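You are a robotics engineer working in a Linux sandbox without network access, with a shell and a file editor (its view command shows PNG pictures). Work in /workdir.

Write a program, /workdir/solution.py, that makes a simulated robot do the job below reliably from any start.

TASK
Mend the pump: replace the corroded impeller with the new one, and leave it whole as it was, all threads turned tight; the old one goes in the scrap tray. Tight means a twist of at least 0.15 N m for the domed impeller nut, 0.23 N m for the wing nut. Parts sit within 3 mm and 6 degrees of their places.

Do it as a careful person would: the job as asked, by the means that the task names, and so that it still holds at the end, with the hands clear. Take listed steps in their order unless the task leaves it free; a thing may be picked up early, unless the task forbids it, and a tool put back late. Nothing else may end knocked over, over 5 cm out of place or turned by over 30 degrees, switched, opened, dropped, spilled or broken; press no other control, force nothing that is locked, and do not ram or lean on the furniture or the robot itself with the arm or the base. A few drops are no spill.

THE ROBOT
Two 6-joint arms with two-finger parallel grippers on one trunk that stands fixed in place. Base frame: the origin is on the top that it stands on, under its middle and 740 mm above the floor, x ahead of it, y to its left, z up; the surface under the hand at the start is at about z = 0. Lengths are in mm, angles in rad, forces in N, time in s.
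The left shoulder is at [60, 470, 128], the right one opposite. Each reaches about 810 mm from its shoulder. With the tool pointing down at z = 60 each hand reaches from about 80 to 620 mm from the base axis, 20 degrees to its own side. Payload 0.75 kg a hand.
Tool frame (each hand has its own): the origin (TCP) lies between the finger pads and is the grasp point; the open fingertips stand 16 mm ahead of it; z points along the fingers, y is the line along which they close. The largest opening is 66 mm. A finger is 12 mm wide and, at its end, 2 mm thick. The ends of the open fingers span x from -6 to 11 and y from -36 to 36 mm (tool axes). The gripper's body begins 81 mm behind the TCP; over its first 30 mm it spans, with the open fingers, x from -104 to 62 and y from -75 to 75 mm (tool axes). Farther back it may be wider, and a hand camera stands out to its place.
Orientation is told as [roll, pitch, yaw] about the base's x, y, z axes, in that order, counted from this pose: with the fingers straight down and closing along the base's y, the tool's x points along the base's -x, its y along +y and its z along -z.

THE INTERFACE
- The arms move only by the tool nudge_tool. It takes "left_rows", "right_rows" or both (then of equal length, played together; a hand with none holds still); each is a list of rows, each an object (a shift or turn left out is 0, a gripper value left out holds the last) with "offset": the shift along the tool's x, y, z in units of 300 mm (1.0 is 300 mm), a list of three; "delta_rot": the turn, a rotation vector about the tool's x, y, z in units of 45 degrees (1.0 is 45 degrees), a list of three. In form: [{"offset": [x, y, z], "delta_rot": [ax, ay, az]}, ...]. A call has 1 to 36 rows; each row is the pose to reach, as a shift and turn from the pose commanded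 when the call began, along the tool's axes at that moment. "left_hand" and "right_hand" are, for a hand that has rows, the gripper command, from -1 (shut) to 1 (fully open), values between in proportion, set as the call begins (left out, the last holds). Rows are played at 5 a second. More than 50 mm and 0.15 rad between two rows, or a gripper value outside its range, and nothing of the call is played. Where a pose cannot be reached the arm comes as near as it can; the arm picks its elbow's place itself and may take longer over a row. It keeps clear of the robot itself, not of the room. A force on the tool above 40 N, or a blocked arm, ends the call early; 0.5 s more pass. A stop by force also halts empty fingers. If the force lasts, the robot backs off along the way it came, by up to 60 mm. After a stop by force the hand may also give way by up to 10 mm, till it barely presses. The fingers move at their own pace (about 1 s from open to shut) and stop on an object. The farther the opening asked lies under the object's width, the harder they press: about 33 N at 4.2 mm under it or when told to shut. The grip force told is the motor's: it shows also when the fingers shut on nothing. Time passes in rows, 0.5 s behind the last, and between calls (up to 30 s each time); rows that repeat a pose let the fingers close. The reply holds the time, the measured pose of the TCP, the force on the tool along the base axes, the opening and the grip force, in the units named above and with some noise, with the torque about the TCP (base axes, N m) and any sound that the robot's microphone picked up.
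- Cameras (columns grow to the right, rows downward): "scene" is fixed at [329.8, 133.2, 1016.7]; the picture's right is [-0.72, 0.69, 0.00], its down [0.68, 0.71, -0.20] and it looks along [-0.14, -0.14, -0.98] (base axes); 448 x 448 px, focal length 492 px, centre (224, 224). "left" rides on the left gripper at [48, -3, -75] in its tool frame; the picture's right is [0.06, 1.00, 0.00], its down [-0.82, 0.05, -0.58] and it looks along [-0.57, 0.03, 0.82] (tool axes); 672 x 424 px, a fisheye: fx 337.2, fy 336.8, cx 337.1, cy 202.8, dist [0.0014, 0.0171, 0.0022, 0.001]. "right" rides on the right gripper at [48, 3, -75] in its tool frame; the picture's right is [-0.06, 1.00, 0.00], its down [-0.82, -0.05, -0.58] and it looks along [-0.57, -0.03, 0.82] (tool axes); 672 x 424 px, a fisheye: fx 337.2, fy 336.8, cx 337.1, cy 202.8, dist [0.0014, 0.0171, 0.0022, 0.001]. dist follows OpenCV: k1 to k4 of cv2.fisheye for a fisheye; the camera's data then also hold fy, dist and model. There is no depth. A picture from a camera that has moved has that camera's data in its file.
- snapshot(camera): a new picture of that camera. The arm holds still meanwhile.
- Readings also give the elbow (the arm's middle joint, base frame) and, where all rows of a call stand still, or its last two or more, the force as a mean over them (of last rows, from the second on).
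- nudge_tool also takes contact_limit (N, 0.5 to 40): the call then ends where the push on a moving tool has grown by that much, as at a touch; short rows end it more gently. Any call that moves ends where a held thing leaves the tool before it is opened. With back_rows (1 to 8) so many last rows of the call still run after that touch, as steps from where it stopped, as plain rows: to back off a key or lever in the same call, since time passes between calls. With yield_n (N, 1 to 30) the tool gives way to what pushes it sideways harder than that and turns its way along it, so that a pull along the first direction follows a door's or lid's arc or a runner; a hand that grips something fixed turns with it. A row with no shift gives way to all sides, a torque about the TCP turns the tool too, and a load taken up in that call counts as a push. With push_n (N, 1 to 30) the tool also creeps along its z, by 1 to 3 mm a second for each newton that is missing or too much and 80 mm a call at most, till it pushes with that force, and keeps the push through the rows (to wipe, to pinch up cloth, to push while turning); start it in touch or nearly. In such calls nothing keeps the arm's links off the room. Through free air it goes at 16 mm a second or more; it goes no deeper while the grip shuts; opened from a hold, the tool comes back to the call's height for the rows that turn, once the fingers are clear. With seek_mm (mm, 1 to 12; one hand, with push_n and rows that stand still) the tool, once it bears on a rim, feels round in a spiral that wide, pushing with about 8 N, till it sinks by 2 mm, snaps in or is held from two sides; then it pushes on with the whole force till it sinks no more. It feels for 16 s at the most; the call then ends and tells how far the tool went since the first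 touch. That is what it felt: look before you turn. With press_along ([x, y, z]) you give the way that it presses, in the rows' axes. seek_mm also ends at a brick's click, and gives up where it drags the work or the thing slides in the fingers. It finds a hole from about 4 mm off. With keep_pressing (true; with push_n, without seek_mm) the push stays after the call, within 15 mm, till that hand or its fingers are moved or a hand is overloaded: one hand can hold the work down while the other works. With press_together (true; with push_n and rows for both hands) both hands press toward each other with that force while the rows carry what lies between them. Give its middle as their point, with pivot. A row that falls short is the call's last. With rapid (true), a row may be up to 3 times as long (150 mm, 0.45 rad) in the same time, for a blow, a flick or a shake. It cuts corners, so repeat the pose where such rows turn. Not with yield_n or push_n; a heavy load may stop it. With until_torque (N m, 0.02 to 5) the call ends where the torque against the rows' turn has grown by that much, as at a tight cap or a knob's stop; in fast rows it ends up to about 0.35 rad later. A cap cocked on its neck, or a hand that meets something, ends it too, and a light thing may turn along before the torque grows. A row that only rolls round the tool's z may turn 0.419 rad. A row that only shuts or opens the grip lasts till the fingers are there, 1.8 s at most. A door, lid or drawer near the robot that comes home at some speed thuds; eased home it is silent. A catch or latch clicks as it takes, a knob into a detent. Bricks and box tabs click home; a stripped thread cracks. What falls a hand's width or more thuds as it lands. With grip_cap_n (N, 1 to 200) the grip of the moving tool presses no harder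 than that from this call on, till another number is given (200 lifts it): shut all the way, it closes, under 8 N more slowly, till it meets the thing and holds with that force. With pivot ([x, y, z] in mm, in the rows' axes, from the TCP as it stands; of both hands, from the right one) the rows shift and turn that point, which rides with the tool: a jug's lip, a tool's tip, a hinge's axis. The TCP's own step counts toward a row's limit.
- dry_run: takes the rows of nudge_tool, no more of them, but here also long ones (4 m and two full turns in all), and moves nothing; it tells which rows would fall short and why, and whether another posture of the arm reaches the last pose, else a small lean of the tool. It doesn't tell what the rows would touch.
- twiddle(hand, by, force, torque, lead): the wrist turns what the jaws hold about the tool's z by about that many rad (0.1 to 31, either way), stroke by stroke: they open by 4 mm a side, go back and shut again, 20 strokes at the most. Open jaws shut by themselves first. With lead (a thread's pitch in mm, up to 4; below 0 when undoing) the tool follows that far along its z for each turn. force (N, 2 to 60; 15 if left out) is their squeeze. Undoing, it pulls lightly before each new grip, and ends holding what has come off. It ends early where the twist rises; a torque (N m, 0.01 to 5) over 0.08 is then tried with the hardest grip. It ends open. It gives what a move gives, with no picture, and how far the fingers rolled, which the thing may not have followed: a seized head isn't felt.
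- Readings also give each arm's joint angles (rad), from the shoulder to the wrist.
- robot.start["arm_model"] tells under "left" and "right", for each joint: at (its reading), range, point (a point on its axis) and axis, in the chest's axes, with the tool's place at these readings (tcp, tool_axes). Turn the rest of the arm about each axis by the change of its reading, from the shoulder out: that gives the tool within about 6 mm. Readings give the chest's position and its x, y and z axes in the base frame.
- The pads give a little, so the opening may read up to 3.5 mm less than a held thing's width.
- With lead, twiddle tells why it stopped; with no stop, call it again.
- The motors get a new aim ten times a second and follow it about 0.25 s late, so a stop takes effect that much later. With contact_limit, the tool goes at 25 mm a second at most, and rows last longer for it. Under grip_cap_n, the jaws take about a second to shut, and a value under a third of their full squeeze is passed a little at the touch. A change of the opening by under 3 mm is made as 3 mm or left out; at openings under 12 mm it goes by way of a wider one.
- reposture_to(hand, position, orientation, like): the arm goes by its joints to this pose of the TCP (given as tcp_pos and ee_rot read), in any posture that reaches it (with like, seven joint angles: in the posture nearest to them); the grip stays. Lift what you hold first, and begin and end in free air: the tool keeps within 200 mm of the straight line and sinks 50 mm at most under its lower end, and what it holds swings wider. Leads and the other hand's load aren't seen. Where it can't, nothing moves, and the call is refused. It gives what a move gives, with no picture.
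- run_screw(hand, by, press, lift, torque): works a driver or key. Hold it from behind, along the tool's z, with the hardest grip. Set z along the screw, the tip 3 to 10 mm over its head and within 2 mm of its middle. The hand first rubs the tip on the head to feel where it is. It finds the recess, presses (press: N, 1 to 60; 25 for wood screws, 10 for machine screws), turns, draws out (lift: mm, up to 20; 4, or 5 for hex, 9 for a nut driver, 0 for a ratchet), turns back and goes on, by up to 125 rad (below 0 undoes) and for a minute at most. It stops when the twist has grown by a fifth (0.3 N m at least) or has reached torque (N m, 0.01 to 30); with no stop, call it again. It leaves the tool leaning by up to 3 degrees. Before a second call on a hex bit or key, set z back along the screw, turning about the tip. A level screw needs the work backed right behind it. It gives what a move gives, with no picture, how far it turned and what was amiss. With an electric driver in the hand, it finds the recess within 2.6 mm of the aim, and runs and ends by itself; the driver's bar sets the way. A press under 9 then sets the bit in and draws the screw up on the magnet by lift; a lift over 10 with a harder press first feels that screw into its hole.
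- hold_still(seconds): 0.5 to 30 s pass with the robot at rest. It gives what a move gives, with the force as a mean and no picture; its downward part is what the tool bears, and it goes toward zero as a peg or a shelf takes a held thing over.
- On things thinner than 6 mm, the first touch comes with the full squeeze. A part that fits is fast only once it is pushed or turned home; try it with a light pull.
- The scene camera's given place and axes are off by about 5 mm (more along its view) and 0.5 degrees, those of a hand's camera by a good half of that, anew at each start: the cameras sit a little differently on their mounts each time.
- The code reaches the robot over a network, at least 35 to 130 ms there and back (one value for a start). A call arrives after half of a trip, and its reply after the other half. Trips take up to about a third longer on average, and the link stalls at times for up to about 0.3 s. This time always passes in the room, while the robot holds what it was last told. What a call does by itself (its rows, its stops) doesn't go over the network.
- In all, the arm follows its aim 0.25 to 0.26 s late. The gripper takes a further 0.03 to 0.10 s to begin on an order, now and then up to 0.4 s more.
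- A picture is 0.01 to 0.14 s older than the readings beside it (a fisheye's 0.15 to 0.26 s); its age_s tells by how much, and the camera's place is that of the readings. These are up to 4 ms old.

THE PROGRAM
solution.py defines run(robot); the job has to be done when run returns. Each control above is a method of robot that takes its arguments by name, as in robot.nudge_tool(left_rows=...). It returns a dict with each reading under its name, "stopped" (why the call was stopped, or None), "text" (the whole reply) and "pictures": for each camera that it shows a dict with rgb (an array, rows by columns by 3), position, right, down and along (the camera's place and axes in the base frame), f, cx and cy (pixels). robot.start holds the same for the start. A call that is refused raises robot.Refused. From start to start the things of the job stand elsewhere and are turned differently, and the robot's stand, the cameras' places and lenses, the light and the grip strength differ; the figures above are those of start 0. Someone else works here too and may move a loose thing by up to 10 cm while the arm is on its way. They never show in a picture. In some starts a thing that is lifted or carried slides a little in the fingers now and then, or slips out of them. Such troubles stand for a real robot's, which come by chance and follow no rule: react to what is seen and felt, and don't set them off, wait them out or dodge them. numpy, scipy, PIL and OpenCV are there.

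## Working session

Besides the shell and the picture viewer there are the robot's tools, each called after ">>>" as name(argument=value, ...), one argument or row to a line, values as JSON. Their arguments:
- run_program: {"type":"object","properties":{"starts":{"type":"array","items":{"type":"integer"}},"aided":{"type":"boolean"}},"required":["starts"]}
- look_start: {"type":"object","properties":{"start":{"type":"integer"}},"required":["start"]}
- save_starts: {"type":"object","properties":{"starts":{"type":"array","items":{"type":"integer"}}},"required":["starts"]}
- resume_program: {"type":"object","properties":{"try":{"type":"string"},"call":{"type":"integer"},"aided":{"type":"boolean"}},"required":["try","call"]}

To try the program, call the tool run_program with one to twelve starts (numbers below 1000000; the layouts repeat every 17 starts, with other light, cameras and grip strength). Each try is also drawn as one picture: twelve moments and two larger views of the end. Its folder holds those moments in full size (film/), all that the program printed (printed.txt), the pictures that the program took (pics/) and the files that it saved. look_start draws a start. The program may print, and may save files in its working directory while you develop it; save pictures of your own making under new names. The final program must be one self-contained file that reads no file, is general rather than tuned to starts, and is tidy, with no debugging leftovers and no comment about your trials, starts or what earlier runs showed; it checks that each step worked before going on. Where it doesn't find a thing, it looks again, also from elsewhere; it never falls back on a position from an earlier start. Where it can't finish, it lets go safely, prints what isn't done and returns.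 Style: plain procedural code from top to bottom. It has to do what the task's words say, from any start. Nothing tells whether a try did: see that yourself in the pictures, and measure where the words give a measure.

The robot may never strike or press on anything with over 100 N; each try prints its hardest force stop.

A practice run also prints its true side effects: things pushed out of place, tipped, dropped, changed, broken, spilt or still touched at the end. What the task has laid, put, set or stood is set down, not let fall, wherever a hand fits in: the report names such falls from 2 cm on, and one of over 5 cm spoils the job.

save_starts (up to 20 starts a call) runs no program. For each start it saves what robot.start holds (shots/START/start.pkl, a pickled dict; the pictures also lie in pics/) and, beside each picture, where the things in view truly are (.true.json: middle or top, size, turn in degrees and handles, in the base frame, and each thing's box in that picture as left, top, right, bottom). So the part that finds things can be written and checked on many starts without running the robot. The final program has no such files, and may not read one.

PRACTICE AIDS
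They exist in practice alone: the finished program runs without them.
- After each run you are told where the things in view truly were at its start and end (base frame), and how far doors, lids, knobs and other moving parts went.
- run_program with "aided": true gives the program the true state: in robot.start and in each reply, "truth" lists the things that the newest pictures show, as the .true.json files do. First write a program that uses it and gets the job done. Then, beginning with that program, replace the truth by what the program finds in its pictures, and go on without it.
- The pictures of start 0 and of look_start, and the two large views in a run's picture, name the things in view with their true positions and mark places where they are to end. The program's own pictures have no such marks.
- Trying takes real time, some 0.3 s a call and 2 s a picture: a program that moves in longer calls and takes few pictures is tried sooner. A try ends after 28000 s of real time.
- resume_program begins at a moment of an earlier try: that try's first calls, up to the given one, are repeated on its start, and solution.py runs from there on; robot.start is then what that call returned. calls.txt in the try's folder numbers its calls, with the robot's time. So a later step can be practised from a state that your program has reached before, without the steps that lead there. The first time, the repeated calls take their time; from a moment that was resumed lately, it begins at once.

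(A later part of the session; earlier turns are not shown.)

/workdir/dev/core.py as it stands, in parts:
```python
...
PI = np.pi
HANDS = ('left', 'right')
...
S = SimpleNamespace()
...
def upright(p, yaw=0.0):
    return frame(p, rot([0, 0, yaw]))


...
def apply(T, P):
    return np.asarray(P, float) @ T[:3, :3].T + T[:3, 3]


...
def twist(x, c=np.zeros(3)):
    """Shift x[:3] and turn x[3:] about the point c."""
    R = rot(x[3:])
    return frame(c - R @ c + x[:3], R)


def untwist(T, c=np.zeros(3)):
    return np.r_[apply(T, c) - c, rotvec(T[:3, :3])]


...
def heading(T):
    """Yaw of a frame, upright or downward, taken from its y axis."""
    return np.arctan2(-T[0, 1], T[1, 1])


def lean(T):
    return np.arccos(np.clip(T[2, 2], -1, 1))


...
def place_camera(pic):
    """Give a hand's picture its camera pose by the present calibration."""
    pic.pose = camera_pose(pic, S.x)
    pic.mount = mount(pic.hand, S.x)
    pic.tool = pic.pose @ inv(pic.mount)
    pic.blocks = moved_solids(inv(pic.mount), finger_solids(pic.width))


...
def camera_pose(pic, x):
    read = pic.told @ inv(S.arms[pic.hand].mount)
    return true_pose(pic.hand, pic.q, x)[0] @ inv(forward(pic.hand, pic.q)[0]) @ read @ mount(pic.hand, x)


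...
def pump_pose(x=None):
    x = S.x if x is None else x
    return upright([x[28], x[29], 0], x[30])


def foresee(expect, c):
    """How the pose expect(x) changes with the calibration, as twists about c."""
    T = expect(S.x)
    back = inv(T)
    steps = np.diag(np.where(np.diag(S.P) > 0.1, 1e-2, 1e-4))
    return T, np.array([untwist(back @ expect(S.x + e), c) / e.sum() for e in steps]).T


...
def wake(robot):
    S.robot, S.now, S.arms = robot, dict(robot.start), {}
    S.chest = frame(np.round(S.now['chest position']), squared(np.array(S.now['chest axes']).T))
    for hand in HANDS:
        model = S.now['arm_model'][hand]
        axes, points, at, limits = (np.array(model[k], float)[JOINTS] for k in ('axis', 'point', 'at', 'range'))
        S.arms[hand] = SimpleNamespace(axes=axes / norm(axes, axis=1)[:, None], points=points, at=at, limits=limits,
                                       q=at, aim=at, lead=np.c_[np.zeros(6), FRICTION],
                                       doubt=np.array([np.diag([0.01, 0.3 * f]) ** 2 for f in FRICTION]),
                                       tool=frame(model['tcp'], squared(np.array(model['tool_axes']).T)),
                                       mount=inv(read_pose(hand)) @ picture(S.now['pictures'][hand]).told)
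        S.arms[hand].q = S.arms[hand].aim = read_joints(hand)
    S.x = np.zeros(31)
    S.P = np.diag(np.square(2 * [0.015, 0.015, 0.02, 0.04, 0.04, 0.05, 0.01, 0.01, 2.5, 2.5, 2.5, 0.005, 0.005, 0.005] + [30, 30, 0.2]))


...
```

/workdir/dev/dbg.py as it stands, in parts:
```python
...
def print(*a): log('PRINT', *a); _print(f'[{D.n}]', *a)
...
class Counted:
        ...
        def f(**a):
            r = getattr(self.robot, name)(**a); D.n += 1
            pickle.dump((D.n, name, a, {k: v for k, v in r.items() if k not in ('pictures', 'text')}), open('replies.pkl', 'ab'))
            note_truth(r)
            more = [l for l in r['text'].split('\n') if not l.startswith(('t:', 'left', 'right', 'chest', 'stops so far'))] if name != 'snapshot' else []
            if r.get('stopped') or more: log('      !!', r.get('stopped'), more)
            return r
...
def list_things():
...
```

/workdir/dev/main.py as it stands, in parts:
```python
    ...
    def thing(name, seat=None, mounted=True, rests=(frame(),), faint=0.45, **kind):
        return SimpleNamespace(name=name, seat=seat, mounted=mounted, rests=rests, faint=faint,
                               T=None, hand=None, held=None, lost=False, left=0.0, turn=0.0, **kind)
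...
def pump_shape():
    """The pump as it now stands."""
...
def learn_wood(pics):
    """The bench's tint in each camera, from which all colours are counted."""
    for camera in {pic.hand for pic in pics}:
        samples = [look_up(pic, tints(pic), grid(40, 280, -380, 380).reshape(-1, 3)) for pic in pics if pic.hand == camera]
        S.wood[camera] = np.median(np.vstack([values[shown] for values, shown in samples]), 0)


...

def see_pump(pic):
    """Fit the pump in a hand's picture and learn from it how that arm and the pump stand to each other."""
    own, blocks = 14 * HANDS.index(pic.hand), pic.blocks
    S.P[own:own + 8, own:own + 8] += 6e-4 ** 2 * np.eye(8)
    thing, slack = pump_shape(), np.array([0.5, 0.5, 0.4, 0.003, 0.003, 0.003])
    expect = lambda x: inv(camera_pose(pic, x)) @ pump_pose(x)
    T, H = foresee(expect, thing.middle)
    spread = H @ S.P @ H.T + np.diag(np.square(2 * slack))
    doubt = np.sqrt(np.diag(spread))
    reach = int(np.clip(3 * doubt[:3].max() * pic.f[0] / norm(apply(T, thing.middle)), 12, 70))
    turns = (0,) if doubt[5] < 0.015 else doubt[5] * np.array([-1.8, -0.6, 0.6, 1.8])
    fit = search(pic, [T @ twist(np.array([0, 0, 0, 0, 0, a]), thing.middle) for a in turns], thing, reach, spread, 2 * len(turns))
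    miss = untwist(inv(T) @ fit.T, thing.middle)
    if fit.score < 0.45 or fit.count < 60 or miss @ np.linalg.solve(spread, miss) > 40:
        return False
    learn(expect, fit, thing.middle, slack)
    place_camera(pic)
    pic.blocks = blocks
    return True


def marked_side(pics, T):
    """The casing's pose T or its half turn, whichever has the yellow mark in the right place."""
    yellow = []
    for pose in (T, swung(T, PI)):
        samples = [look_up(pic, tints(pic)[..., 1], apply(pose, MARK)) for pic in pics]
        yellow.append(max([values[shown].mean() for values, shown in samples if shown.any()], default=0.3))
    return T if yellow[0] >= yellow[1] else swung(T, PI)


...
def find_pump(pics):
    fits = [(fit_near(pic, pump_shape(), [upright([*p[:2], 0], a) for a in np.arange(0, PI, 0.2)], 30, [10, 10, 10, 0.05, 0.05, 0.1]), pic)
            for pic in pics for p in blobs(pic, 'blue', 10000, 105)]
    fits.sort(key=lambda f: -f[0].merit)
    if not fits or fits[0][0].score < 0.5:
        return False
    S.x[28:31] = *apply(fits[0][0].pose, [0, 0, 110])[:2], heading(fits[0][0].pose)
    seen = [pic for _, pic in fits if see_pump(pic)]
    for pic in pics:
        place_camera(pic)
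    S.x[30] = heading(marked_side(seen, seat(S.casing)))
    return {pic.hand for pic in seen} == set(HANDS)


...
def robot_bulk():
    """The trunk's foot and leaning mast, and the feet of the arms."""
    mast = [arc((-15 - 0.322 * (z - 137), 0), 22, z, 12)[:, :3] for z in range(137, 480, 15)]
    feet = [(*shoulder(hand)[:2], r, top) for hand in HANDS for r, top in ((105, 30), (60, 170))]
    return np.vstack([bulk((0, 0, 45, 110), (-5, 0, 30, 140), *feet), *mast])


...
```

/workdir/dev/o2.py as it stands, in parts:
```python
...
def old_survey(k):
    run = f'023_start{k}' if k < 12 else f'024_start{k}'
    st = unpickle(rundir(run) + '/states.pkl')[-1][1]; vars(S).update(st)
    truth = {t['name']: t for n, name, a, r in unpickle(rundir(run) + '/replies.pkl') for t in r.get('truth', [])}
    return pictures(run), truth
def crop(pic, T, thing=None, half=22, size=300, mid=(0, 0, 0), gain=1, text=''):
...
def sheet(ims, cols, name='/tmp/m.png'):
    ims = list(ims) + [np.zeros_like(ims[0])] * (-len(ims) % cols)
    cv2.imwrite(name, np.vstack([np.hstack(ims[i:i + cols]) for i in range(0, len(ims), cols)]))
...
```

```bash
cd /workdir; cat dev/dbg.py dev/s6.py dev/o2.py dev/vf.py dev/lg.sh dev/build.sh
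```

```text
# ---------------------------------------------------------------- debugging (never in the final program)
import pickle, time, traceback
np.set_printoptions(precision=1, suppress=True, linewidth=190)
RESUME = None
D = SimpleNamespace(n=0, truth={}, step=-1, depth=0, pics=0, verbose=0, last=None)
_print = print
_log = open('log.txt', 'a', buffering=1)
def log(*a): _print(f"{D.n:4d} {S.now['t']:6.1f} " + '  ' * D.depth, *a, file=_log)
def print(*a): log('PRINT', *a); _print(f'[{D.n}]', *a)
def pose_text(T): return f'{T[:3, 3]} yaw {np.degrees(heading(T)):.1f} lean {np.degrees(np.arccos(min(abs(T[2, 2]), 1))):.1f}'
def text_of(a):
    if isinstance(a, SimpleNamespace): return getattr(a, 'name', None) or (f'pic{getattr(a, "n", "")}' if hasattr(a, 'rgb') else 'ns')
    if isinstance(a, np.ndarray): return pose_text(a) if a.shape == (4, 4) else str(a)
    if isinstance(a, (list, tuple, set)): return '[' + ', '.join(map(text_of, a)) + ']' if len(a) < 4 else f'[{len(a)}]'
    if isinstance(a, float): return f'{a:.2f}'
    if isinstance(a, dict): return ''
    return getattr(a, '__name__', None) or str(a)
def show(h):
    r = S.now
    return f"{h[0]} {pose_text(tool(h))} q6 {S.arms[h].q[5]:.2f} F {r[h+'_wrist_force']} T {r[h+'_torque']} w {r[h+'_width']} g {r[h+'_gripper_force']}"
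def note_truth(reply):
    for t in reply.get('truth', []):
        if 'centre' not in t: continue
        v = (*t['centre'], t['yaw'], t.get('tilt'))
        known = D.truth.setdefault(t['name'], [])
        if v not in known[-3:]:
            known.append(v); log('      TRUTH', t['name'], v)
class Counted:
    def __init__(self, robot): self.robot, self.start, self.Refused = robot, robot.start, robot.Refused
    def __getattr__(self, name):
        def f(**a):
            r = getattr(self.robot, name)(**a); D.n += 1
            pickle.dump((D.n, name, a, {k: v for k, v in r.items() if k not in ('pictures', 'text')}), open('replies.pkl', 'ab'))
            note_truth(r)
            more = [l for l in r['text'].split('\n') if not l.startswith(('t:', 'left', 'right', 'chest', 'stops so far'))] if name != 'snapshot' else []
            if r.get('stopped') or more: log('      !!', r.get('stopped'), more)
            return r
        return f
_wake, _list_things, _persist, _snapshot, _search, _run = wake, list_things, persist, snapshot, search, run
def wake(robot):
    _wake(Counted(robot)); note_truth(robot.start)
def list_things():
    _list_things()
    if RESUME:
        f = open(f'/workdir/runs/{RESUME[0]}/states.pkl', 'rb')
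        while True:
            n, step, st = pickle.load(f)
            if n == RESUME[1]: break
        fresh = [vars(t) for t in S.things]
        vars(S).update(st); D.n, D.skip = n, step
        for t, f in zip(S.things, fresh):
            vars(t).update({k: v for k, v in f.items() if k not in ('T', 'hand', 'held', 'lost', 'left', 'mounted', 'turn') or k not in vars(t)})
def persist(step, *a):
    D.step += 1
    if RESUME and D.step < D.skip: return
    if D.step >= globals().get('LAST', 99): raise SystemExit
    pickle.dump((D.n, D.step, {k: v for k, v in vars(S).items() if k not in ('robot', 'now')}), open('states.pkl', 'ab'))
    log(f'======== step {D.step}', step.__name__, *map(text_of, a), f'cpu {time.process_time():.0f}')
    return _persist(step, *a)
def snapshot(camera):
    pic = _snapshot(camera); pic.n = D.n
    pickle.dump({k: v for k, v in vars(pic).items() if k not in ('tones', 'grain', 'rgb', 'tints')} | dict(x=S.x.copy(), t=S.now['t']), open('pics.pkl', 'ab'))
    return pic
def search(pic, guesses, thing, reach, spread, tries=4):
    fit = _search(pic, guesses, thing, reach, spread, tries); D.last = fit
    name = next((k for k, v in globals().items() if v is thing), 'pump')
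    log(f'  fit {name} pic{getattr(pic, "n", "")} score {fit.score:.2f} n {fit.count} {pose_text(pic.pose @ fit.T)} off {untwist(inv(guesses[0]) @ fit.T, thing.middle) * [1, 1, 1, 57, 57, 57] if len(guesses) == 1 else ""}')
    if fit.count: pickle.dump((getattr(pic, 'n', 0), name, fit.T, fit.edges, fit.score), open('fits.pkl', 'ab'))
    return fit
def traced(name, enter=True, after=None):
    inner = globals()[name]
    def outer(*a, **k):
        if enter: log('>', name, *map(text_of, a)); D.depth += 1
        try: r = inner(*a, **k)
        finally: D.depth -= enter
        if after: log('<' if enter else '-', name, *([] if enter else map(text_of, a)), '=>', text_of(r), after(*a))
        return r
    outer.__name__ = name
    globals()[name] = outer
for _n in ('hunt', 'inspect', 'take', 'set_down', 'put_aside', 'unscrew', 'run_down', 'tighten_dome', 'back_off', 'release', 'hover'): traced(_n)
for _n in ('plan', 'free_spot', 'best_target', 'sweep', 'back_on_pump', 'see_on_bench', 'find', 'keyed_side'): traced(_n, False, lambda *a: '')
for _n in ('travel', 'press', 'comes_away'): traced(_n, False, lambda h, *a: '| ' + show(h))
traced('trim', False, lambda h, goal, w, p=(0, 0, 15): f'| miss {gap(tool(h) @ frame(p), goal @ frame(p)) * [1, 1, 1, 57, 57, 57]}')
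traced('shut_on', False, lambda h, *a: show(h))
traced('stroke', False, lambda p, *a: f'left {p.left / PI:.2f}pi ' + show(S.main))
traced('line_up', True, lambda p, *a: pose_text(inv(seat(p)) @ where(p)))
def run(robot):
    try: _run(robot)
    except SystemExit: pass
    except Exception:
        log(traceback.format_exc()); _print(traceback.format_exc()[-600:])
    pickle.dump((D.n, 99, {k: v for k, v in vars(S).items() if k not in ('robot', 'now')}), open('states.pkl', 'ab'))
    _print(f"end t {S.now['t']} calls {D.n} cpu {time.process_time():.0f}")
from o2 import *
ims = []
for k in map(int, sys.argv[1:]):
    pics, truth = old_survey(k); list_things(); S.robot_bulk = robot_bulk(); t0 = time.time()
    pics = pics[-1:] + pics[:-1]; learn_wood(pics); ok = find_pump(pics[1:])
    S.main = min(HANDS, key=lambda hand: norm(shoulder(hand) - pump_pose()[:3, 3]))
    t = truth['domed impeller nut']; msg = f"{k} pump {ok} {(S.x[28:30] - t['centre'][:2]).round()} {np.degrees(wrap(S.x[30] - np.radians(t['yaw']))):.1f}"
    for th in (S.tray, S.new):
        th.lost = not find(th, pics); t = truth[th.name]
        msg += f" | {th.name} " + ('LOST' if th.lost else f"{(th.T[:3, 3] - [*t['centre'][:2], 0]).round()} {np.degrees(wrap(heading(th.T) - np.radians(t['yaw']), th.period)):.0f}")
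    map_bench(pics); msg += f' {time.time() - t0:.1f}s'; t0 = time.time()
    S.new.T = upright([*S.new.T[:2, 3]] + [0], np.radians(truth['new impeller']['yaw']))
    marks = []
    for part in (*S.wings, S.casing, S.dome):
        p = free_spot(part, [S.main]); msg += f' {p[:2].astype(int)}'
        if part is S.casing: w = plan(part, turned_any_way(p), [S.main]); msg += f' casing {w and round(np.degrees(heading(w[1].T)))}'
        part.T, part.mounted = upright(p), False; marks.append((p, part.room))
    for part, T in ((S.old, turned_any_way(apply(S.tray.T, [0, 0, 4]))), (S.new, [seat(S.new)])):
        w = plan(part, T, HANDS); msg += f" {part.name[:3]} {w and (w[0], float(round(lean(w[1].T @ frame(R=DOWN)), 2)))}"
        if part is S.old: part.mounted, part.T = False, T[0]
    print(msg, f'{time.time() - t0:.1f}s', flush=True); ims.append(draw_map(marks, f'{k} {S.main}'))
    pickle.dump({k: v for k, v in vars(S).items()}, open(f'/tmp/parked{k}.pkl', 'wb'))
sheet(ims, 3 if len(ims) < 10 else 5, f'/tmp/m{sys.argv[1]}.png')
for T in (downward([200, 200, 20]), downward([200, 200, 200], 1) @ frame(R=rot([0, .5, 0]))):
    print(posture('left', T), route('left', T, 60, home('left'), solve_arm('left', home('left'), S.arms['left'].at))[-1])
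"""Offline helpers on the whole program."""
import sys, pickle, glob, time
sys.path.insert(0, '/workdir/dev')
import prog
from prog import *
np.set_printoptions(precision=2, suppress=True, linewidth=170)
def unpickle(f):
    f, out = open(f, 'rb'), []
    while True:
        try: out.append(pickle.load(f))
        except (EOFError, pickle.UnpicklingError): return out
def rundir(run): return sorted(glob.glob(f'/workdir/runs/{run}'))[0]
def pictures(run):
    out = []
    for r in unpickle(rundir(run) + '/pics.pkl'):
        p = SimpleNamespace(**r); p.rgb = cv2.imdecode(r['jpg'], 1); p.grain = p.tints = None
        p.tones = cv2.GaussianBlur(16 * np.sqrt(p.rgb.astype(np.float32) + 4), (0, 0), 0.7)
        p.name = f'{run}:{len(out)}'; out.append(p)
    return out
def old_survey(k):
    run = f'023_start{k}' if k < 12 else f'024_start{k}'
    st = unpickle(rundir(run) + '/states.pkl')[-1][1]; vars(S).update(st)
    truth = {t['name']: t for n, name, a, r in unpickle(rundir(run) + '/replies.pkl') for t in r.get('truth', [])}
    return pictures(run), truth
def crop(pic, T, thing=None, half=22, size=300, mid=(0, 0, 0), gain=1, text=''):
    c = apply(T, mid); uv = project(pic, c)[0]; k = size / (2 * half * pic.f[0] / norm(c))
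    A = np.array([[k, 0, size / 2 - k * uv[0]], [0, k, size / 2 - k * uv[1]]])
    im = cv2.warpAffine(np.ascontiguousarray(np.clip(pic.rgb[:, :, ::-1] * float(gain), 0, 255).astype(np.uint8)), A, (size, size), flags=cv2.INTER_CUBIC)
    if thing is not None:
        M = in_view(pic, T, thing)
        if len(M):
            for u, v in project(pic, apply(T, M[:, :3])) @ A[:, :2].T + A[:, 2]: cv2.circle(im, (int(round(u)), int(round(v))), 0, (0, 255, 0), -1)
    cv2.putText(im, pic.name + ' ' + text, (2, 12), 0, .4, (255, 255, 255)); return im
def sheet(ims, cols, name='/tmp/m.png'):
    ims = list(ims) + [np.zeros_like(ims[0])] * (-len(ims) % cols)
    cv2.imwrite(name, np.vstack([np.hstack(ims[i:i + cols]) for i in range(0, len(ims), cols)]))
def draw_map(marks=(), text=''):
    im = np.full((350, 420, 3), 255, np.uint8); px = lambda p: (int(210 - p[1] * .4), int(230 - p[0] * .4))
    for p in obstacles(): cv2.circle(im, px(p), 1, (int(200 - min(p[2], 200)), 160, int(min(p[2], 255))), -1)
    for p, r in marks: cv2.circle(im, px(p), int(r * .4), (255, 0, 0), 1)
    cv2.putText(im, text, (2, 12), 0, .5, (0, 0, 0)); return im
def pictures(run):
    out = {}
    files = sorted((f for f in glob.glob(rundir(run) + '/pics/*.png') if '/000_' not in f), key=lambda f: int(f.split('/')[-1].split('_')[0]))
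    records = unpickle(rundir(run) + '/pics.pkl'); files = files[-len(records):]
    for r in records:
        p = SimpleNamespace(**r); p.grain = p.tints = None
        p.file = None if 'jpg' in r else files[len(out)]
        p.name = f'{run}:{getattr(p, "n", len(out))}'; out[getattr(p, 'n', len(out))] = p
        if 'jpg' in r: p.rgb = cv2.imdecode(r['jpg'], 1); ready(p)
    return out if p.file else list(out.values())
def ready(p):
    if p.file: p.rgb = np.ascontiguousarray(cv2.imread(p.file)[:, :, ::-1])
    p.tones = cv2.GaussianBlur(16 * np.sqrt(p.rgb.astype(np.float32) + 4), (0, 0), 0.7)
    return p
def state(run, n):
    """The state at the start of the step that holds call n."""
    st = [s for s in unpickle(rundir(run) + '/states.pkl') if s[0] <= n][-1]; vars(S).update(st[2]); return st[:2]
"""vf.py run half n...: the fits of these pictures"""
from o2 import *
run, half = sys.argv[1], float(sys.argv[2]); pics = pictures(run); fits = unpickle(rundir(run) + '/fits.pkl'); ims = []
size = 320
for n in map(int, sys.argv[3:]):
    p = ready(pics[n])
    for k, name, T, edges, score in [f for f in fits if f[0] == n]:
        c = apply(T, edges[:, :3].mean(0)); uv = project(p, c)[0]; s = size / (2 * (half if name not in ('pump', 'TRAY', 'CASING') else 85) * p.f[0] / norm(c))
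        A = np.array([[s, 0, size / 2 - s * uv[0]], [0, s, size / 2 - s * uv[1]]])
        im = cv2.warpAffine(np.ascontiguousarray(p.rgb[:, :, ::-1]), A, (size, size), flags=cv2.INTER_CUBIC)
        for u, v in project(p, apply(T, edges[:, :3])) @ A[:, :2].T + A[:, 2]: cv2.circle(im, (int(round(u)), int(round(v))), 1, (0, 255, 0), -1)
        cv2.putText(im, f'{n} {name} {score:.2f} {len(edges)}', (2, 14), 0, .5, (255, 255, 255)); ims.append(im)
sheet(ims, 5)
#!/bin/sh
# lg.sh run from to [grep -v pattern]
awk -v a=$2 -v b=$3 '$1>=a && $1<=b' /workdir/runs/$1/log.txt | sed -E "s/\{'stopped.*\} \|/|/; s/  +/ /g" | grep -v "stops so far\|TRUTH \(pump\|twenty\|scrap\)\|free_spot\|${4:-zzzz}" | cut -c1-${W:-170}
#!/bin/sh
# build.sh [dbg [experiment]]
cd /workdir
cat dev/core.py dev/main.py > dev/prog.py
if [ -n "$1" ]; then cat dev/prog.py dev/dbg.py $2 > solution.py; else cp dev/prog.py solution.py; fi
```

```bash
cd /workdir/dev; ./build.sh dbg; cd /workdir/dev; cat > s7.py <<'EOF'
from o2 import *
k = int(sys.argv[1])
pics, truth = old_survey(k); list_things(); S.robot_bulk = robot_bulk()
pics = pics[-1:] + pics[:-1]; learn_wood(pics)
t = truth['domed impeller nut']; print('truth', t['centre'], t['yaw'])
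_s = prog.search; ims = []
def search(pic, guesses, thing, *a):
    fit = _s(pic, guesses, thing, *a); T = pic.pose @ fit.T
    print(pic.name, pic.hand, f'{fit.score:.2f} {fit.count} {fit.merit:.0f}', apply(T, [0, 0, 110]), np.degrees(heading(T)).round(1), np.degrees(lean(T)).round(1))
    ims.append(crop(pic, fit.T, thing, 100, 300, (0, 0, 80), text=f'{fit.score:.2f}'))
    return fit
prog.search = search
_l = prog.learn
def learn(*a):
    _l(*a); print('   learn', S.x[28:30], np.degrees(S.x[30]).round(1))
prog.learn = learn
print(find_pump(pics[1:]), S.x)
sheet(ims, 5)
EOF
python s7.py 7
```

```text
truth [160.0, 70.0, 136.0] -90.0
023_start7:1 left 0.75 351 177 [145.01  85.85 100.73] 84.0 2.4
023_start7:2 left 0.70 440 197 [144.72  86.22 101.55] 83.8 2.3
023_start7:3 left 0.69 420 184 [144.97  86.05 101.87] 83.9 2.4
023_start7:5 right 0.73 348 168 [143.58  75.34 119.83] 86.6 6.1
023_start7:6 right 0.71 455 207 [144.31  75.46 122.05] 86.9 6.1
023_start7:7 right 0.47 462 103 [141.77  74.6  124.26] 83.6 4.5
023_start7:6 right 0.50 439 110 [147.91  85.82 110.64] 83.4 0.4
   learn [148.71  84.85] 83.7
023_start7:2 left 0.70 439 197 [144.72  85.87 101.15] 83.7 1.9
   learn [147.56  79.35] 83.9
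023_start7:3 left 0.70 422 188 [144.78  85.38 101.04] 84.0 2.0
   learn [147.57  78.79] 83.9
023_start7:1 left 0.75 350 176 [145.    85.75 100.67] 83.9 2.2
   learn [147.37  78.26] 83.9
023_start7:5 right 0.44 382 72 [148.67  83.39 109.45] 83.7 0.5
023_start7:7 right 0.47 459 103 [143.88  85.89 111.37] 83.6 1.1
   learn [147.39  78.28] 84.0
True [ -0.    -0.01   0.     0.    -0.02   0.     0.    -0.    -1.5    1.36  -5.15   0.    -0.    -0.    -0.    -0.01   0.01  -0.01   0.01  -0.01   0.    -0.     4.09  -2.04
   0.8   -0.01   0.    -0.   147.39  78.28  -1.68]
```

```bash
cd /workdir/dev; python - <<'EOF'
s = open('main.py').read()
s = s.replace('''def see_pump(pic):
    """Fit the pump in a hand's picture and learn from it how that arm and the pump stand to each other."""''', '''def see_pump(pic, guess=None):
    """Fit the pump in a hand's picture and learn from it how that arm and the pump stand to each other."""''')
s = s.replace('''    fit = search(pic, [T @ twist(np.array([0, 0, 0, 0, 0, a]), thing.middle) for a in turns], thing, reach, spread, 2 * len(turns))
''', '''    guesses = [T @ upright([0, 0, 0], a) for a in turns] if guess is None else [guess @ upright([0, 0, 0], PI * (guess[:3, 0] @ T[:3, 0] < 0))]
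    fit = search(pic, guesses, thing, reach, spread, 2 * len(guesses))
''')
s = s.replace('''30, [10, 10, 10, 0.05, 0.05, 0.1]), pic)''', '''30, [10, 10, 10, 0.07, 0.07, 0.1]), pic)''')
s = s.replace('''    seen = [pic for _, pic in fits if see_pump(pic)]''', '''    seen = [pic for fit, pic in fits if fit.score > max(0.75 * fits[0][0].score, 0.45) and see_pump(pic, fit.T)]''')
open('main.py', 'w').write(s)
s = open('core.py').read()
s = s.replace("[0.015, 0.015, 0.02, 0.04, 0.04, 0.05, 0.01", "[0.015, 0.015, 0.02, 0.05, 0.05, 0.06, 0.01")
open('core.py', 'w').write(s)
EOF
./build.sh dbg; cd dev 2>/dev/null; python s7.py 7; grep "fit pump" ../runs/025_start6/log.txt | awk '{printf "%s/%s ", $7, $9}'
```

```text
truth [160.0, 70.0, 136.0] -90.0
023_start7:1 left 0.76 351 177 [145.01  85.85 100.73] 84.0 2.4
023_start7:2 left 0.70 440 197 [144.72  86.22 101.54] 83.8 2.3
023_start7:3 left 0.69 420 184 [144.98  86.09 101.92] 83.9 2.4
023_start7:5 right 0.74 344 169 [143.42  75.01 120.23] 86.8 6.2
023_start7:6 right 0.71 455 209 [144.28  75.41 122.13] 86.9 6.2
023_start7:7 right 0.48 461 104 [141.91  74.54 123.97] 84.3 5.1
023_start7:6 right 0.71 456 208 [144.25  75.51 122.06] 87.0 6.3
   learn [181.28  57.85] 87.0
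023_start7:2 left 0.70 440 198 [144.72  86.08 101.34] 83.7 2.2
   learn [167.66  67.18] 89.3
023_start7:3 left 0.69 420 184 [144.99  86.03 101.79] 83.9 2.2
   learn [167.53  67.47] 89.4
023_start7:1 left 0.76 351 178 [145.02  85.8  100.67] 84.0 2.4
   learn [167.29  67.32] 89.4
023_start7:5 right 0.75 340 170 [143.37  75.02 120.25] 86.8 6.2
   learn [167.75  66.53] 89.4
True [ -0.01   0.01  -0.02   0.    -0.03   0.09  -0.     0.    -1.47   1.32  -5.14   0.    -0.    -0.     0.02   0.01  -0.01  -0.11  -0.    -0.06  -0.     0.     4.19  -1.87
   0.94  -0.     0.     0.   167.75  66.53  -1.58]
0.96/132 0.95/132 0.43/270 0.53/349 0.39/335 0.67/354 0.63/270 0.72/429 0.65/221 0.75/117 0.64/231 0.63/200 0.58/253 0.60/350 0.59/254 0.64/252 0.62/254 0.54/285 0.63/252 0.78/167 0.64/297 0.66/288 0.72/369 0.67/352 0.67/222 0.62/240 0.61/225 0.58/241 0.63/201 0.59/232 0.69/292 0.70/279 0.66/24 0.70/48 0.62/46 0.72/26 0.69/24 0.66/63 0.63/189 0.63/192 0.64/244 0.64/231 
```

```bash
cd /workdir/dev; (python s6.py 0 1 2 3 4 5 6 7 8 > /tmp/a.txt 2>&1 &) ; python s6.py 9 10 11 12 13 14 15 16 > /tmp/b.txt 2>&1; sleep 20; cut -c1-200 /tmp/a.txt /tmp/b.txt
```

```text
0 pump True [-4. -1.] 0.4 | scrap tray [-7.  0. -5.] 1 | new impeller [-3.  4.  1.] -5 7.0s [ 250 -220] [ 240 -330] [  60 -250] casing -90 [ 190 -270] cor ('left', 0.36) new ('right', 0.0) 2.5s
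1 pump True [ 1. -1.] 0.6 | scrap tray [ 2.  3. -4.] 0 | new impeller [ 3. -3.  1.] -4 7.4s [270 210] [ 30 140] [ 90 250] casing 90 [220 270] cor ('right', 0.36) new ('right', 0.36) 2.3s
2 pump True [5. 2.] -1.5 | scrap tray [11.  7. -7.] -2 | new impeller [-7. -8.  1.] -4 8.3s [ 250 -170] [ 200 -300] [  60 -190] casing -90 [ 190 -220] cor ('left', 0.2) new ('left', 0.2) 3.8s
3 pump True [1. 0.] -0.8 | scrap tray [ 0. -1. -1.] 0 | new impeller [-1.  1.  2.] -5 7.5s [250 200] [ 30 140] [ 90 250] casing 90 [210 290] cor ('right', 0.36) new ('right', 0.36) 1.7s
4 pump True [ 4. -3.] 0.9 | scrap tray [10. -6. -7.] 1 | new impeller [ 5. -5.  1.] 9 7.3s [260 240] [240 330] [ 80 240] casing 90 [190 280] cor ('right', 0.36) new ('right', 0.36) 2.7s
5 pump True [6. 2.] -2.1 | scrap tray [-1. -5. -1.] 2 | new impeller [-6.  6. -0.] -7 5.6s [250 240] [240 340] [ 80 240] casing 90 [190 280] cor ('right', 0.36) new ('right', 0.36) 1.5s
6 pump True [1. 2.] -0.5 | scrap tray [-7. -1. -1.] 0 | new impeller [-7.  2.  2.] -5 7.1s [230 210] [ 40 130] [ 90 250] casing 90 [200 300] cor ('right', 0.36) new ('right', 0.36) 2.9s
7 pump True [ 8. -3.] -0.6 | scrap tray [ 3. -1. -0.] -1 | new impeller [ 7. -4.  2.] -5 6.9s [220 210] [ 50 120] [ 80 240] casing 90 [180 300] cor ('right', 0.36) new ('right', 0.36) 2.3s
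8 pump True [-3. -4.] 0.9 | scrap tray [ 2. -8. -6.] 1 | new impeller [ 3. -1.  3.] 3 6.3s [240 210] [240 330] [ 60 230] casing -90 [180 270] cor ('right', 0.36) new ('right', 0.2) 2.4s
(np.float64(0.5244438352810101), np.float64(0.8292142291809333)) [ 1.1   0.08  2.24 -0.1   0.83  1.03]
(np.float64(0.6036942243712711), np.float64(1.3018010711050363)) [ 0.79 -0.27  2.04  0.41  1.3   1.6 ]
9 pump True [ 5. -2.] 0.0 | scrap tray [-11.   6.  -4.] 0 | new impeller [ 3. -8.  4.] -3 7.6s [ 250 -230] [ 280 -150] [  70 -250] casing -90 [ 190 -290] cor ('left', 0.36) new ('right', 0.2) 2.4s
10 pump True [ 0. -2.] 0.4 | scrap tray [ 1. -7. -6.] 0 | new impeller [14.  2.  2.] -3 8.3s [170 300] [270 170] [ 10 190] casing 90 [230 250] cor ('right', 0.36) new ('left', 0.0) 2.4s
11 pump True [ 5. -5.] 0.5 | scrap tray [ 3. -3. -5.] 0 | new impeller [  0. -12.   7.] -3 6.0s [ 270 -160] [ 160 -290] [  60 -200] casing -90 [ 190 -220] cor ('left', 0.2) new ('right', 0.2) 3.4s
12 pump True [ 0. -6.] 2.5 | scrap tray [-9. -5. -7.] 3 | new impeller [-13.   2.   1.] -2 5.9s [ 250 -180] [ 210 -310] [  60 -200] casing -90 [ 190 -230] cor ('left', 0.2) new ('left', 0.2) 3.2s
13 pump False [-2.  4.] -3.3 | scrap tray [12. -5. -0.] -1 | new impeller [ 6.  4. -1.] -4 7.8s [260 250] [140 290] [ 50 220] casing 90 [210 310] cor ('right', 0.36) new ('left', 0.0) 2.5s
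14 pump True [-3. -3.] 0.8 | scrap tray [ 1. -8. -2.] 0 | new impeller [-0. -6.  1.] -4 8.5s [ 160 -190] [ 270 -320] [ 270 -180] casing 90 [  50 -230] cor ('right', 0.0) new ('right', 0.0) 3.7s
15 pump True [1. 1.] -0.5 | scrap tray [-3.  3. -7.] -0 | new impeller [-2. -1.  1.] -6 7.6s [240 340] [210 210] [ 70 240] casing 90 [180 290] cor ('right', 0.36) new ('right', 0.36) 2.8s
16 pump True [-3.  3.] -0.6 | scrap tray [-1.  7. -4.] -0 | new impeller [ 2. -4.  2.] -5 6.1s [230 -90] [ 230 -320] [ 120 -260] casing -90 [ 210 -190] cor ('left', 0.36) new ('left', 0.36) 1.8s
(np.float64(0.5243936697853904), np.float64(0.8289381640045291)) [1.08 0.07 2.25 0.04 0.82 1.12]
(np.float64(0.6036477462265601), np.float64(1.3016529951918945)) [ 0.77 -0.29  2.06  0.55  1.29  1.69]
```

```bash
cd /workdir/dev; python s7.py 13
```

```text
truth [160.0, 70.0, 136.0] -90.0
024_start13:1 left 0.74 376 185 [155.    84.99 102.52] 86.9 2.1
024_start13:2 left 0.67 440 184 [156.12  85.87 103.19] 86.7 1.8
024_start13:3 left 0.69 411 182 [156.61  83.8  103.66] 87.0 1.9
024_start13:5 right 0.41 409 66 [154.06  36.97 103.82] 88.9 1.9
024_start13:6 right 0.36 451 50 [155.    31.63 105.32] 87.3 1.2
024_start13:6 right 0.33 360 30 [184.   538.13  82.69] 90.3 2.0
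024_start13:7 right 0.37 450 55 [161.63  35.84 103.24] 94.1 3.7
024_start13:1 left 0.74 376 185 [155.02  84.94 102.43] 86.9 2.1
   learn [156.43  71.95] 86.8
024_start13:2 left 0.67 439 185 [156.13  85.66 102.86] 86.7 1.6
   learn [156.36  74.29] 86.6
024_start13:3 left 0.69 411 182 [156.61  83.86 103.69] 86.9 1.9
   learn [158.46  73.62] 86.7
False [ -0.    -0.    -0.     0.    -0.02  -0.     0.     0.    -2.11   1.3    0.35   0.    -0.     0.    -0.    -0.    -0.    -0.    -0.    -0.    -0.    -0.    -4.17  -0.05
  -3.94   0.    -0.    -0.   158.46  73.62  -1.63]
```

View /tmp/m.png

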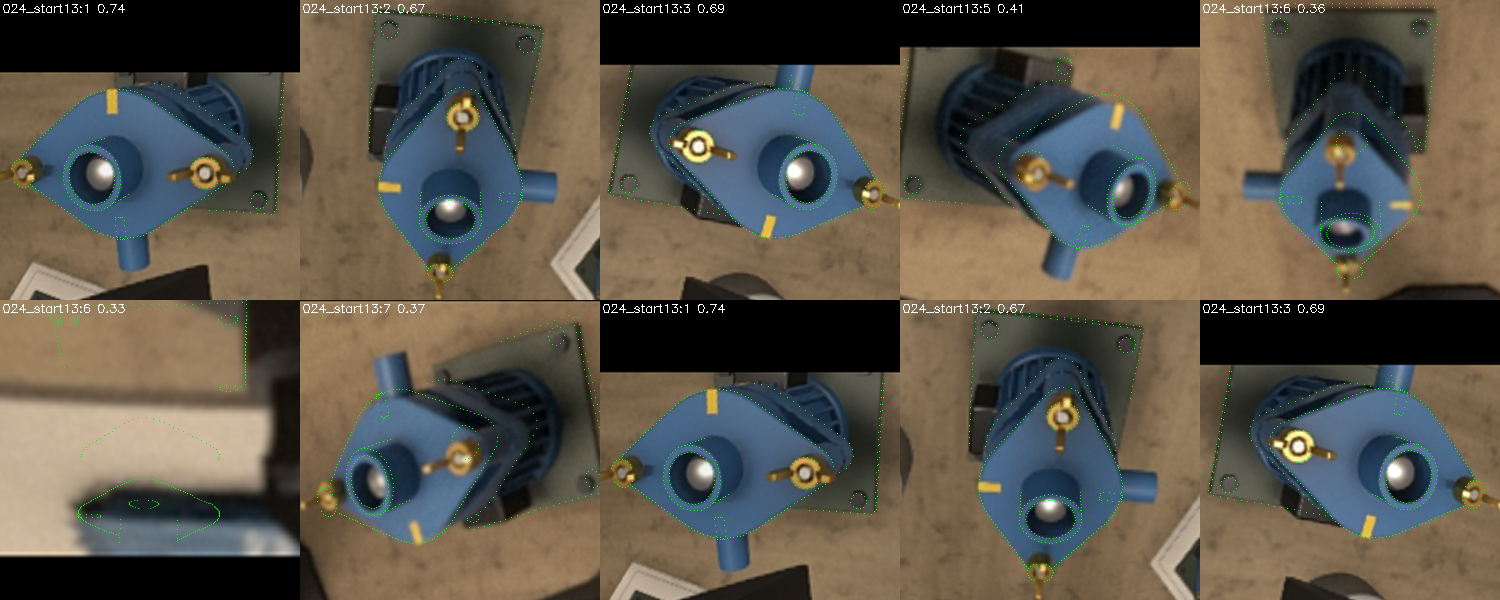

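```bash
cd /workdir/dev; python - <<'EOF'
s = open('main.py').read()
a = s.index('def see_pump(pic, guess=None):'); b = s.index('def marked_side')
s = s[:a] + '''def see_pump(pic):
    """Fit the pump in a hand's picture and learn from it how that arm and the pump stand to each other."""
    own, blocks = 14 * HANDS.index(pic.hand), pic.blocks
    S.P[own:own + 8, own:own + 8] += 6e-4 ** 2 * np.eye(8)
    thing, slack = pump_shape(), np.array([0.5, 0.5, 0.4, 0.003, 0.003, 0.003])
    expect = lambda x: inv(camera_pose(pic, x)) @ pump_pose(x)
    T, H = foresee(expect, thing.middle)
    spread = H @ S.P @ H.T + np.diag(np.square(2 * slack))
    doubt = np.sqrt(np.diag(spread))
    reach = int(np.clip(3 * doubt[:3].max() * pic.f[0] / norm(apply(T, thing.middle)), 12, 70))
    draws = S.dice.multivariate_normal(np.zeros(6), spread, int(np.clip(2000 * doubt[3:].max() - 20, 0, 90)))
    fit = search(pic, [T] + [T @ twist(x, thing.middle) for x in draws], thing, reach, spread, 2 + len(draws) // 10)
    miss = untwist(inv(T) @ fit.T, thing.middle)
    if fit.score < 0.45 + 0.001 * len(draws) or fit.count < 60 or miss @ np.linalg.solve(spread, miss) > 40:
        return False
    learn(expect, fit, thing.middle, slack)
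    place_camera(pic)
    pic.blocks = blocks
    return True


''' + s[b:]
s = s.replace('''    seen = [pic for fit, pic in fits if fit.score > max(0.75 * fits[0][0].score, 0.45) and see_pump(pic, fit.T)]''', '''    seen = [pic for _, pic in fits if see_pump(pic)]''')
open('main.py', 'w').write(s)
s = open('core.py').read()
s = s.replace("    S.x = np.zeros(31)\n", "    S.x, S.dice = np.zeros(31), np.random.default_rng(0)\n")
open('core.py', 'w').write(s)
s = open('o2.py').read()
s = s.replace("[-1][1]; vars(S).update(st)\n", "[-1][1]; vars(S).update(st); S.dice = np.random.default_rng(0)\n    for o in (0, 14): S.P[o + 3, o + 3] = S.P[o + 4, o + 4] = 0.05 ** 2; S.P[o + 5, o + 5] = 0.06 ** 2\n")
open('o2.py', 'w').write(s)
EOF
./build.sh dbg; time python s7.py 13;  python s7.py 7
```

```text
truth [160.0, 70.0, 136.0] -90.0
024_start13:1 left 0.74 376 185 [155.    84.99 102.52] 86.9 2.1
024_start13:2 left 0.67 440 184 [156.12  85.87 103.19] 86.7 1.8
024_start13:3 left 0.69 411 182 [156.61  83.8  103.66] 87.0 1.9
024_start13:5 right 0.41 409 66 [154.06  36.97 103.82] 88.9 1.9
024_start13:6 right 0.36 451 50 [155.    31.63 105.32] 87.3 1.2
024_start13:6 right 0.33 360 30 [184.   538.13  82.69] 90.3 2.0
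024_start13:7 right 0.37 450 55 [161.63  35.84 103.24] 94.1 3.7
024_start13:1 left 0.75 375 187 [155.27  83.93 101.19] 86.8 1.3
   learn [156.39  78.  ] 86.7
024_start13:2 left 0.67 440 186 [156.16  84.88 102.01] 86.7 1.7
   learn [155.97  76.57] 86.4
024_start13:3 left 0.70 407 182 [156.69  83.06 102.7 ] 86.9 1.3
   learn [156.63  76.53] 86.6
024_start13:5 right 0.66 415 170 [158.19  47.57  93.88] 89.2 3.7
   learn [169.62  71.91] 90.5
024_start13:7 right 0.67 447 188 [159.03  47.93  93.04] 89.1 3.8
   learn [169.8   71.72] 90.6
024_start13:6 right 0.61 457 163 [159.07  47.26  93.13] 89.1 3.8
   learn [169.78  71.56] 90.5
024_start13:6 right 0.61 457 164 [169.94  71.34 110.13] 90.5 0.1
   learn [169.76  71.44] 90.5
True [ -0.     0.01  -0.02   0.    -0.01   0.07  -0.     0.    -1.99   1.19   0.39   0.    -0.01   0.     0.01   0.01  -0.02  -0.03  -0.05  -0.02  -0.     0.    -4.11  -0.02
  -3.88   0.01  -0.    -0.   169.76  71.44  -1.56]
truth [160.0, 70.0, 136.0] -90.0
023_start7:1 left 0.76 351 177 [145.01  85.85 100.73] 84.0 2.4
023_start7:2 left 0.70 440 197 [144.72  86.22 101.54] 83.8 2.3
023_start7:3 left 0.69 420 184 [144.98  86.09 101.92] 83.9 2.4
023_start7:5 right 0.74 344 169 [143.42  75.01 120.23] 86.8 6.2
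023_start7:6 right 0.71 455 209 [144.28  75.41 122.13] 86.9 6.2
023_start7:7 right 0.48 461 104 [141.91  74.54 123.97] 84.3 5.1
023_start7:6 right 0.71 455 208 [144.26  75.53 122.04] 87.0 6.2
   learn [178.54  57.94] 87.6
023_start7:2 left 0.70 439 198 [144.73  85.84 101.06] 83.7 2.0
   learn [166.96  67.58] 89.6
023_start7:3 left 0.70 421 188 [144.81  85.54 101.17] 83.9 2.2
   learn [167.09  67.73] 89.6
023_start7:1 left 0.75 350 177 [145.    85.84 100.74] 83.9 2.3
   learn [166.96  67.57] 89.6
023_start7:5 right 0.75 341 170 [143.33  74.95 120.32] 86.9 6.2
   learn [167.38  66.74] 89.6
023_start7:7 right 0.73 443 214 [142.81  76.79 122.59] 87.0 6.6
   learn [167.55  66.38] 89.7
True [ -0.     0.02  -0.02   0.    -0.03   0.1   -0.     0.    -1.5    1.35  -5.16   0.    -0.    -0.     0.02   0.02  -0.01  -0.12  -0.    -0.07  -0.     0.     4.2   -1.95
   0.93  -0.     0.    -0.   167.55  66.38  -1.58]
real	0m6.158s
user	0m6.176s
sys	0m0.136s
```

>>> run_program(
  starts=[0,6],
  aided=true,
)

```text
start 0: the program ran to its end; ended at 606 s after 295 calls; force stops 0; side effects: pm impeller old was dropped, not set down; picture: runs/026_start0/film.png
truly, at the start (base frame, mm): new impeller middle [273.0, -111.0, 10.0], turned -17.0 degrees; blue pump casing middle [128.0, -70.0, 125.0], turned 90.0 degrees; domed impeller nut middle [140.0, -70.0, 136.0], turned 90.0 degrees; wing nut middle [140.0, -128.0, 138.0], turned 90.0 degrees; wing nut middle [140.0, -12.0, 138.0], turned 90.0 degrees; corroded impeller middle [140.0, -70.0, 117.0], turned 90.0 degrees; scrap top [191.0, 166.0, 4.0], turned 168.0 degrees; scrap tray middle [191.0, 166.0, 16.0], turned 168.0 degrees
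truly, at the end (base frame, mm): shaft seal middle [141.0, -71.0, 103.0], turned 91.0 degrees; new impeller middle [273.0, -111.0, 10.0], turned -17.0 degrees; blue pump casing middle [55.0, -258.0, 29.0], turned 119.0 degrees; domed impeller nut middle [175.0, -272.0, 10.0], turned 150.0 degrees; wing nut middle [242.0, -331.0, 11.0], turned -91.0 degrees; wing nut middle [253.0, -220.0, 11.0], turned -91.0 degrees; corroded impeller middle [81.0, 10.0, 18.0], turned 129.0 degrees; scrap top [191.0, 166.0, 4.0], turned 168.0 degrees; scrap tray middle [191.0, 166.0, 16.0], turned 168.0 degrees
[285] Mishap: the corroded impeller slipped out of the fingers.
[291] Stopped: no hand can get at the corroded impeller. Not done: put the corroded impeller in the scrap tray; fit the new impeller; screw the domed nut on; put the casing back; screw a wing nut on; screw a wing nut on.
end t 605.9 calls 295 cpu 27

start 6: the program ran to its end; ended at 1460 s after 803 calls; force stops 0; side effects: none; picture: runs/026_start6/film.png
truly, at the start (base frame, mm): new impeller middle [174.0, -48.0, 10.0], turned 167.0 degrees; blue pump casing middle [172.0, 70.0, 125.0], turned -90.0 degrees; domed impeller nut middle [160.0, 70.0, 136.0], turned -90.0 degrees; wing nut middle [160.0, 128.0, 138.0], turned -90.0 degrees; wing nut middle [160.0, 12.0, 138.0], turned -90.0 degrees; scrap top [111.0, -201.0, 4.0], turned -68.0 degrees; pump leaflet middle [416.0, 44.0, 133.0], turned -89.0 degrees; twenty tooth gear middle [400.0, 350.0, 10.0], turned -82.0 degrees; scrap tray middle [111.0, -201.0, 16.0], turned -68.0 degrees
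truly, at the end (base frame, mm): blue pump casing middle [171.0, 70.0, 125.0], turned -90.0 degrees; domed impeller nut middle [160.0, 70.0, 136.0], turned 19.0 degrees; wing nut middle [160.0, 128.0, 138.0], turned -23.0 degrees; wing nut middle [160.0, 12.0, 138.0], turned -174.0 degrees; corroded impeller middle [98.0, -199.0, 14.0], turned -30.0 degrees; scrap top [111.0, -201.0, 4.0], turned -68.0 degrees; twenty tooth gear middle [400.0, 350.0, 10.0], turned -82.0 degrees; scrap tray middle [111.0, -201.0, 16.0], turned -68.0 degrees; pump leaflet middle [416.0, 44.0, 133.0], turned -89.0 degrees
[439] Mishap: it does not sit on its seat.
[803] The pump is mended.
end t 1460.0 calls 803 cpu 50
```

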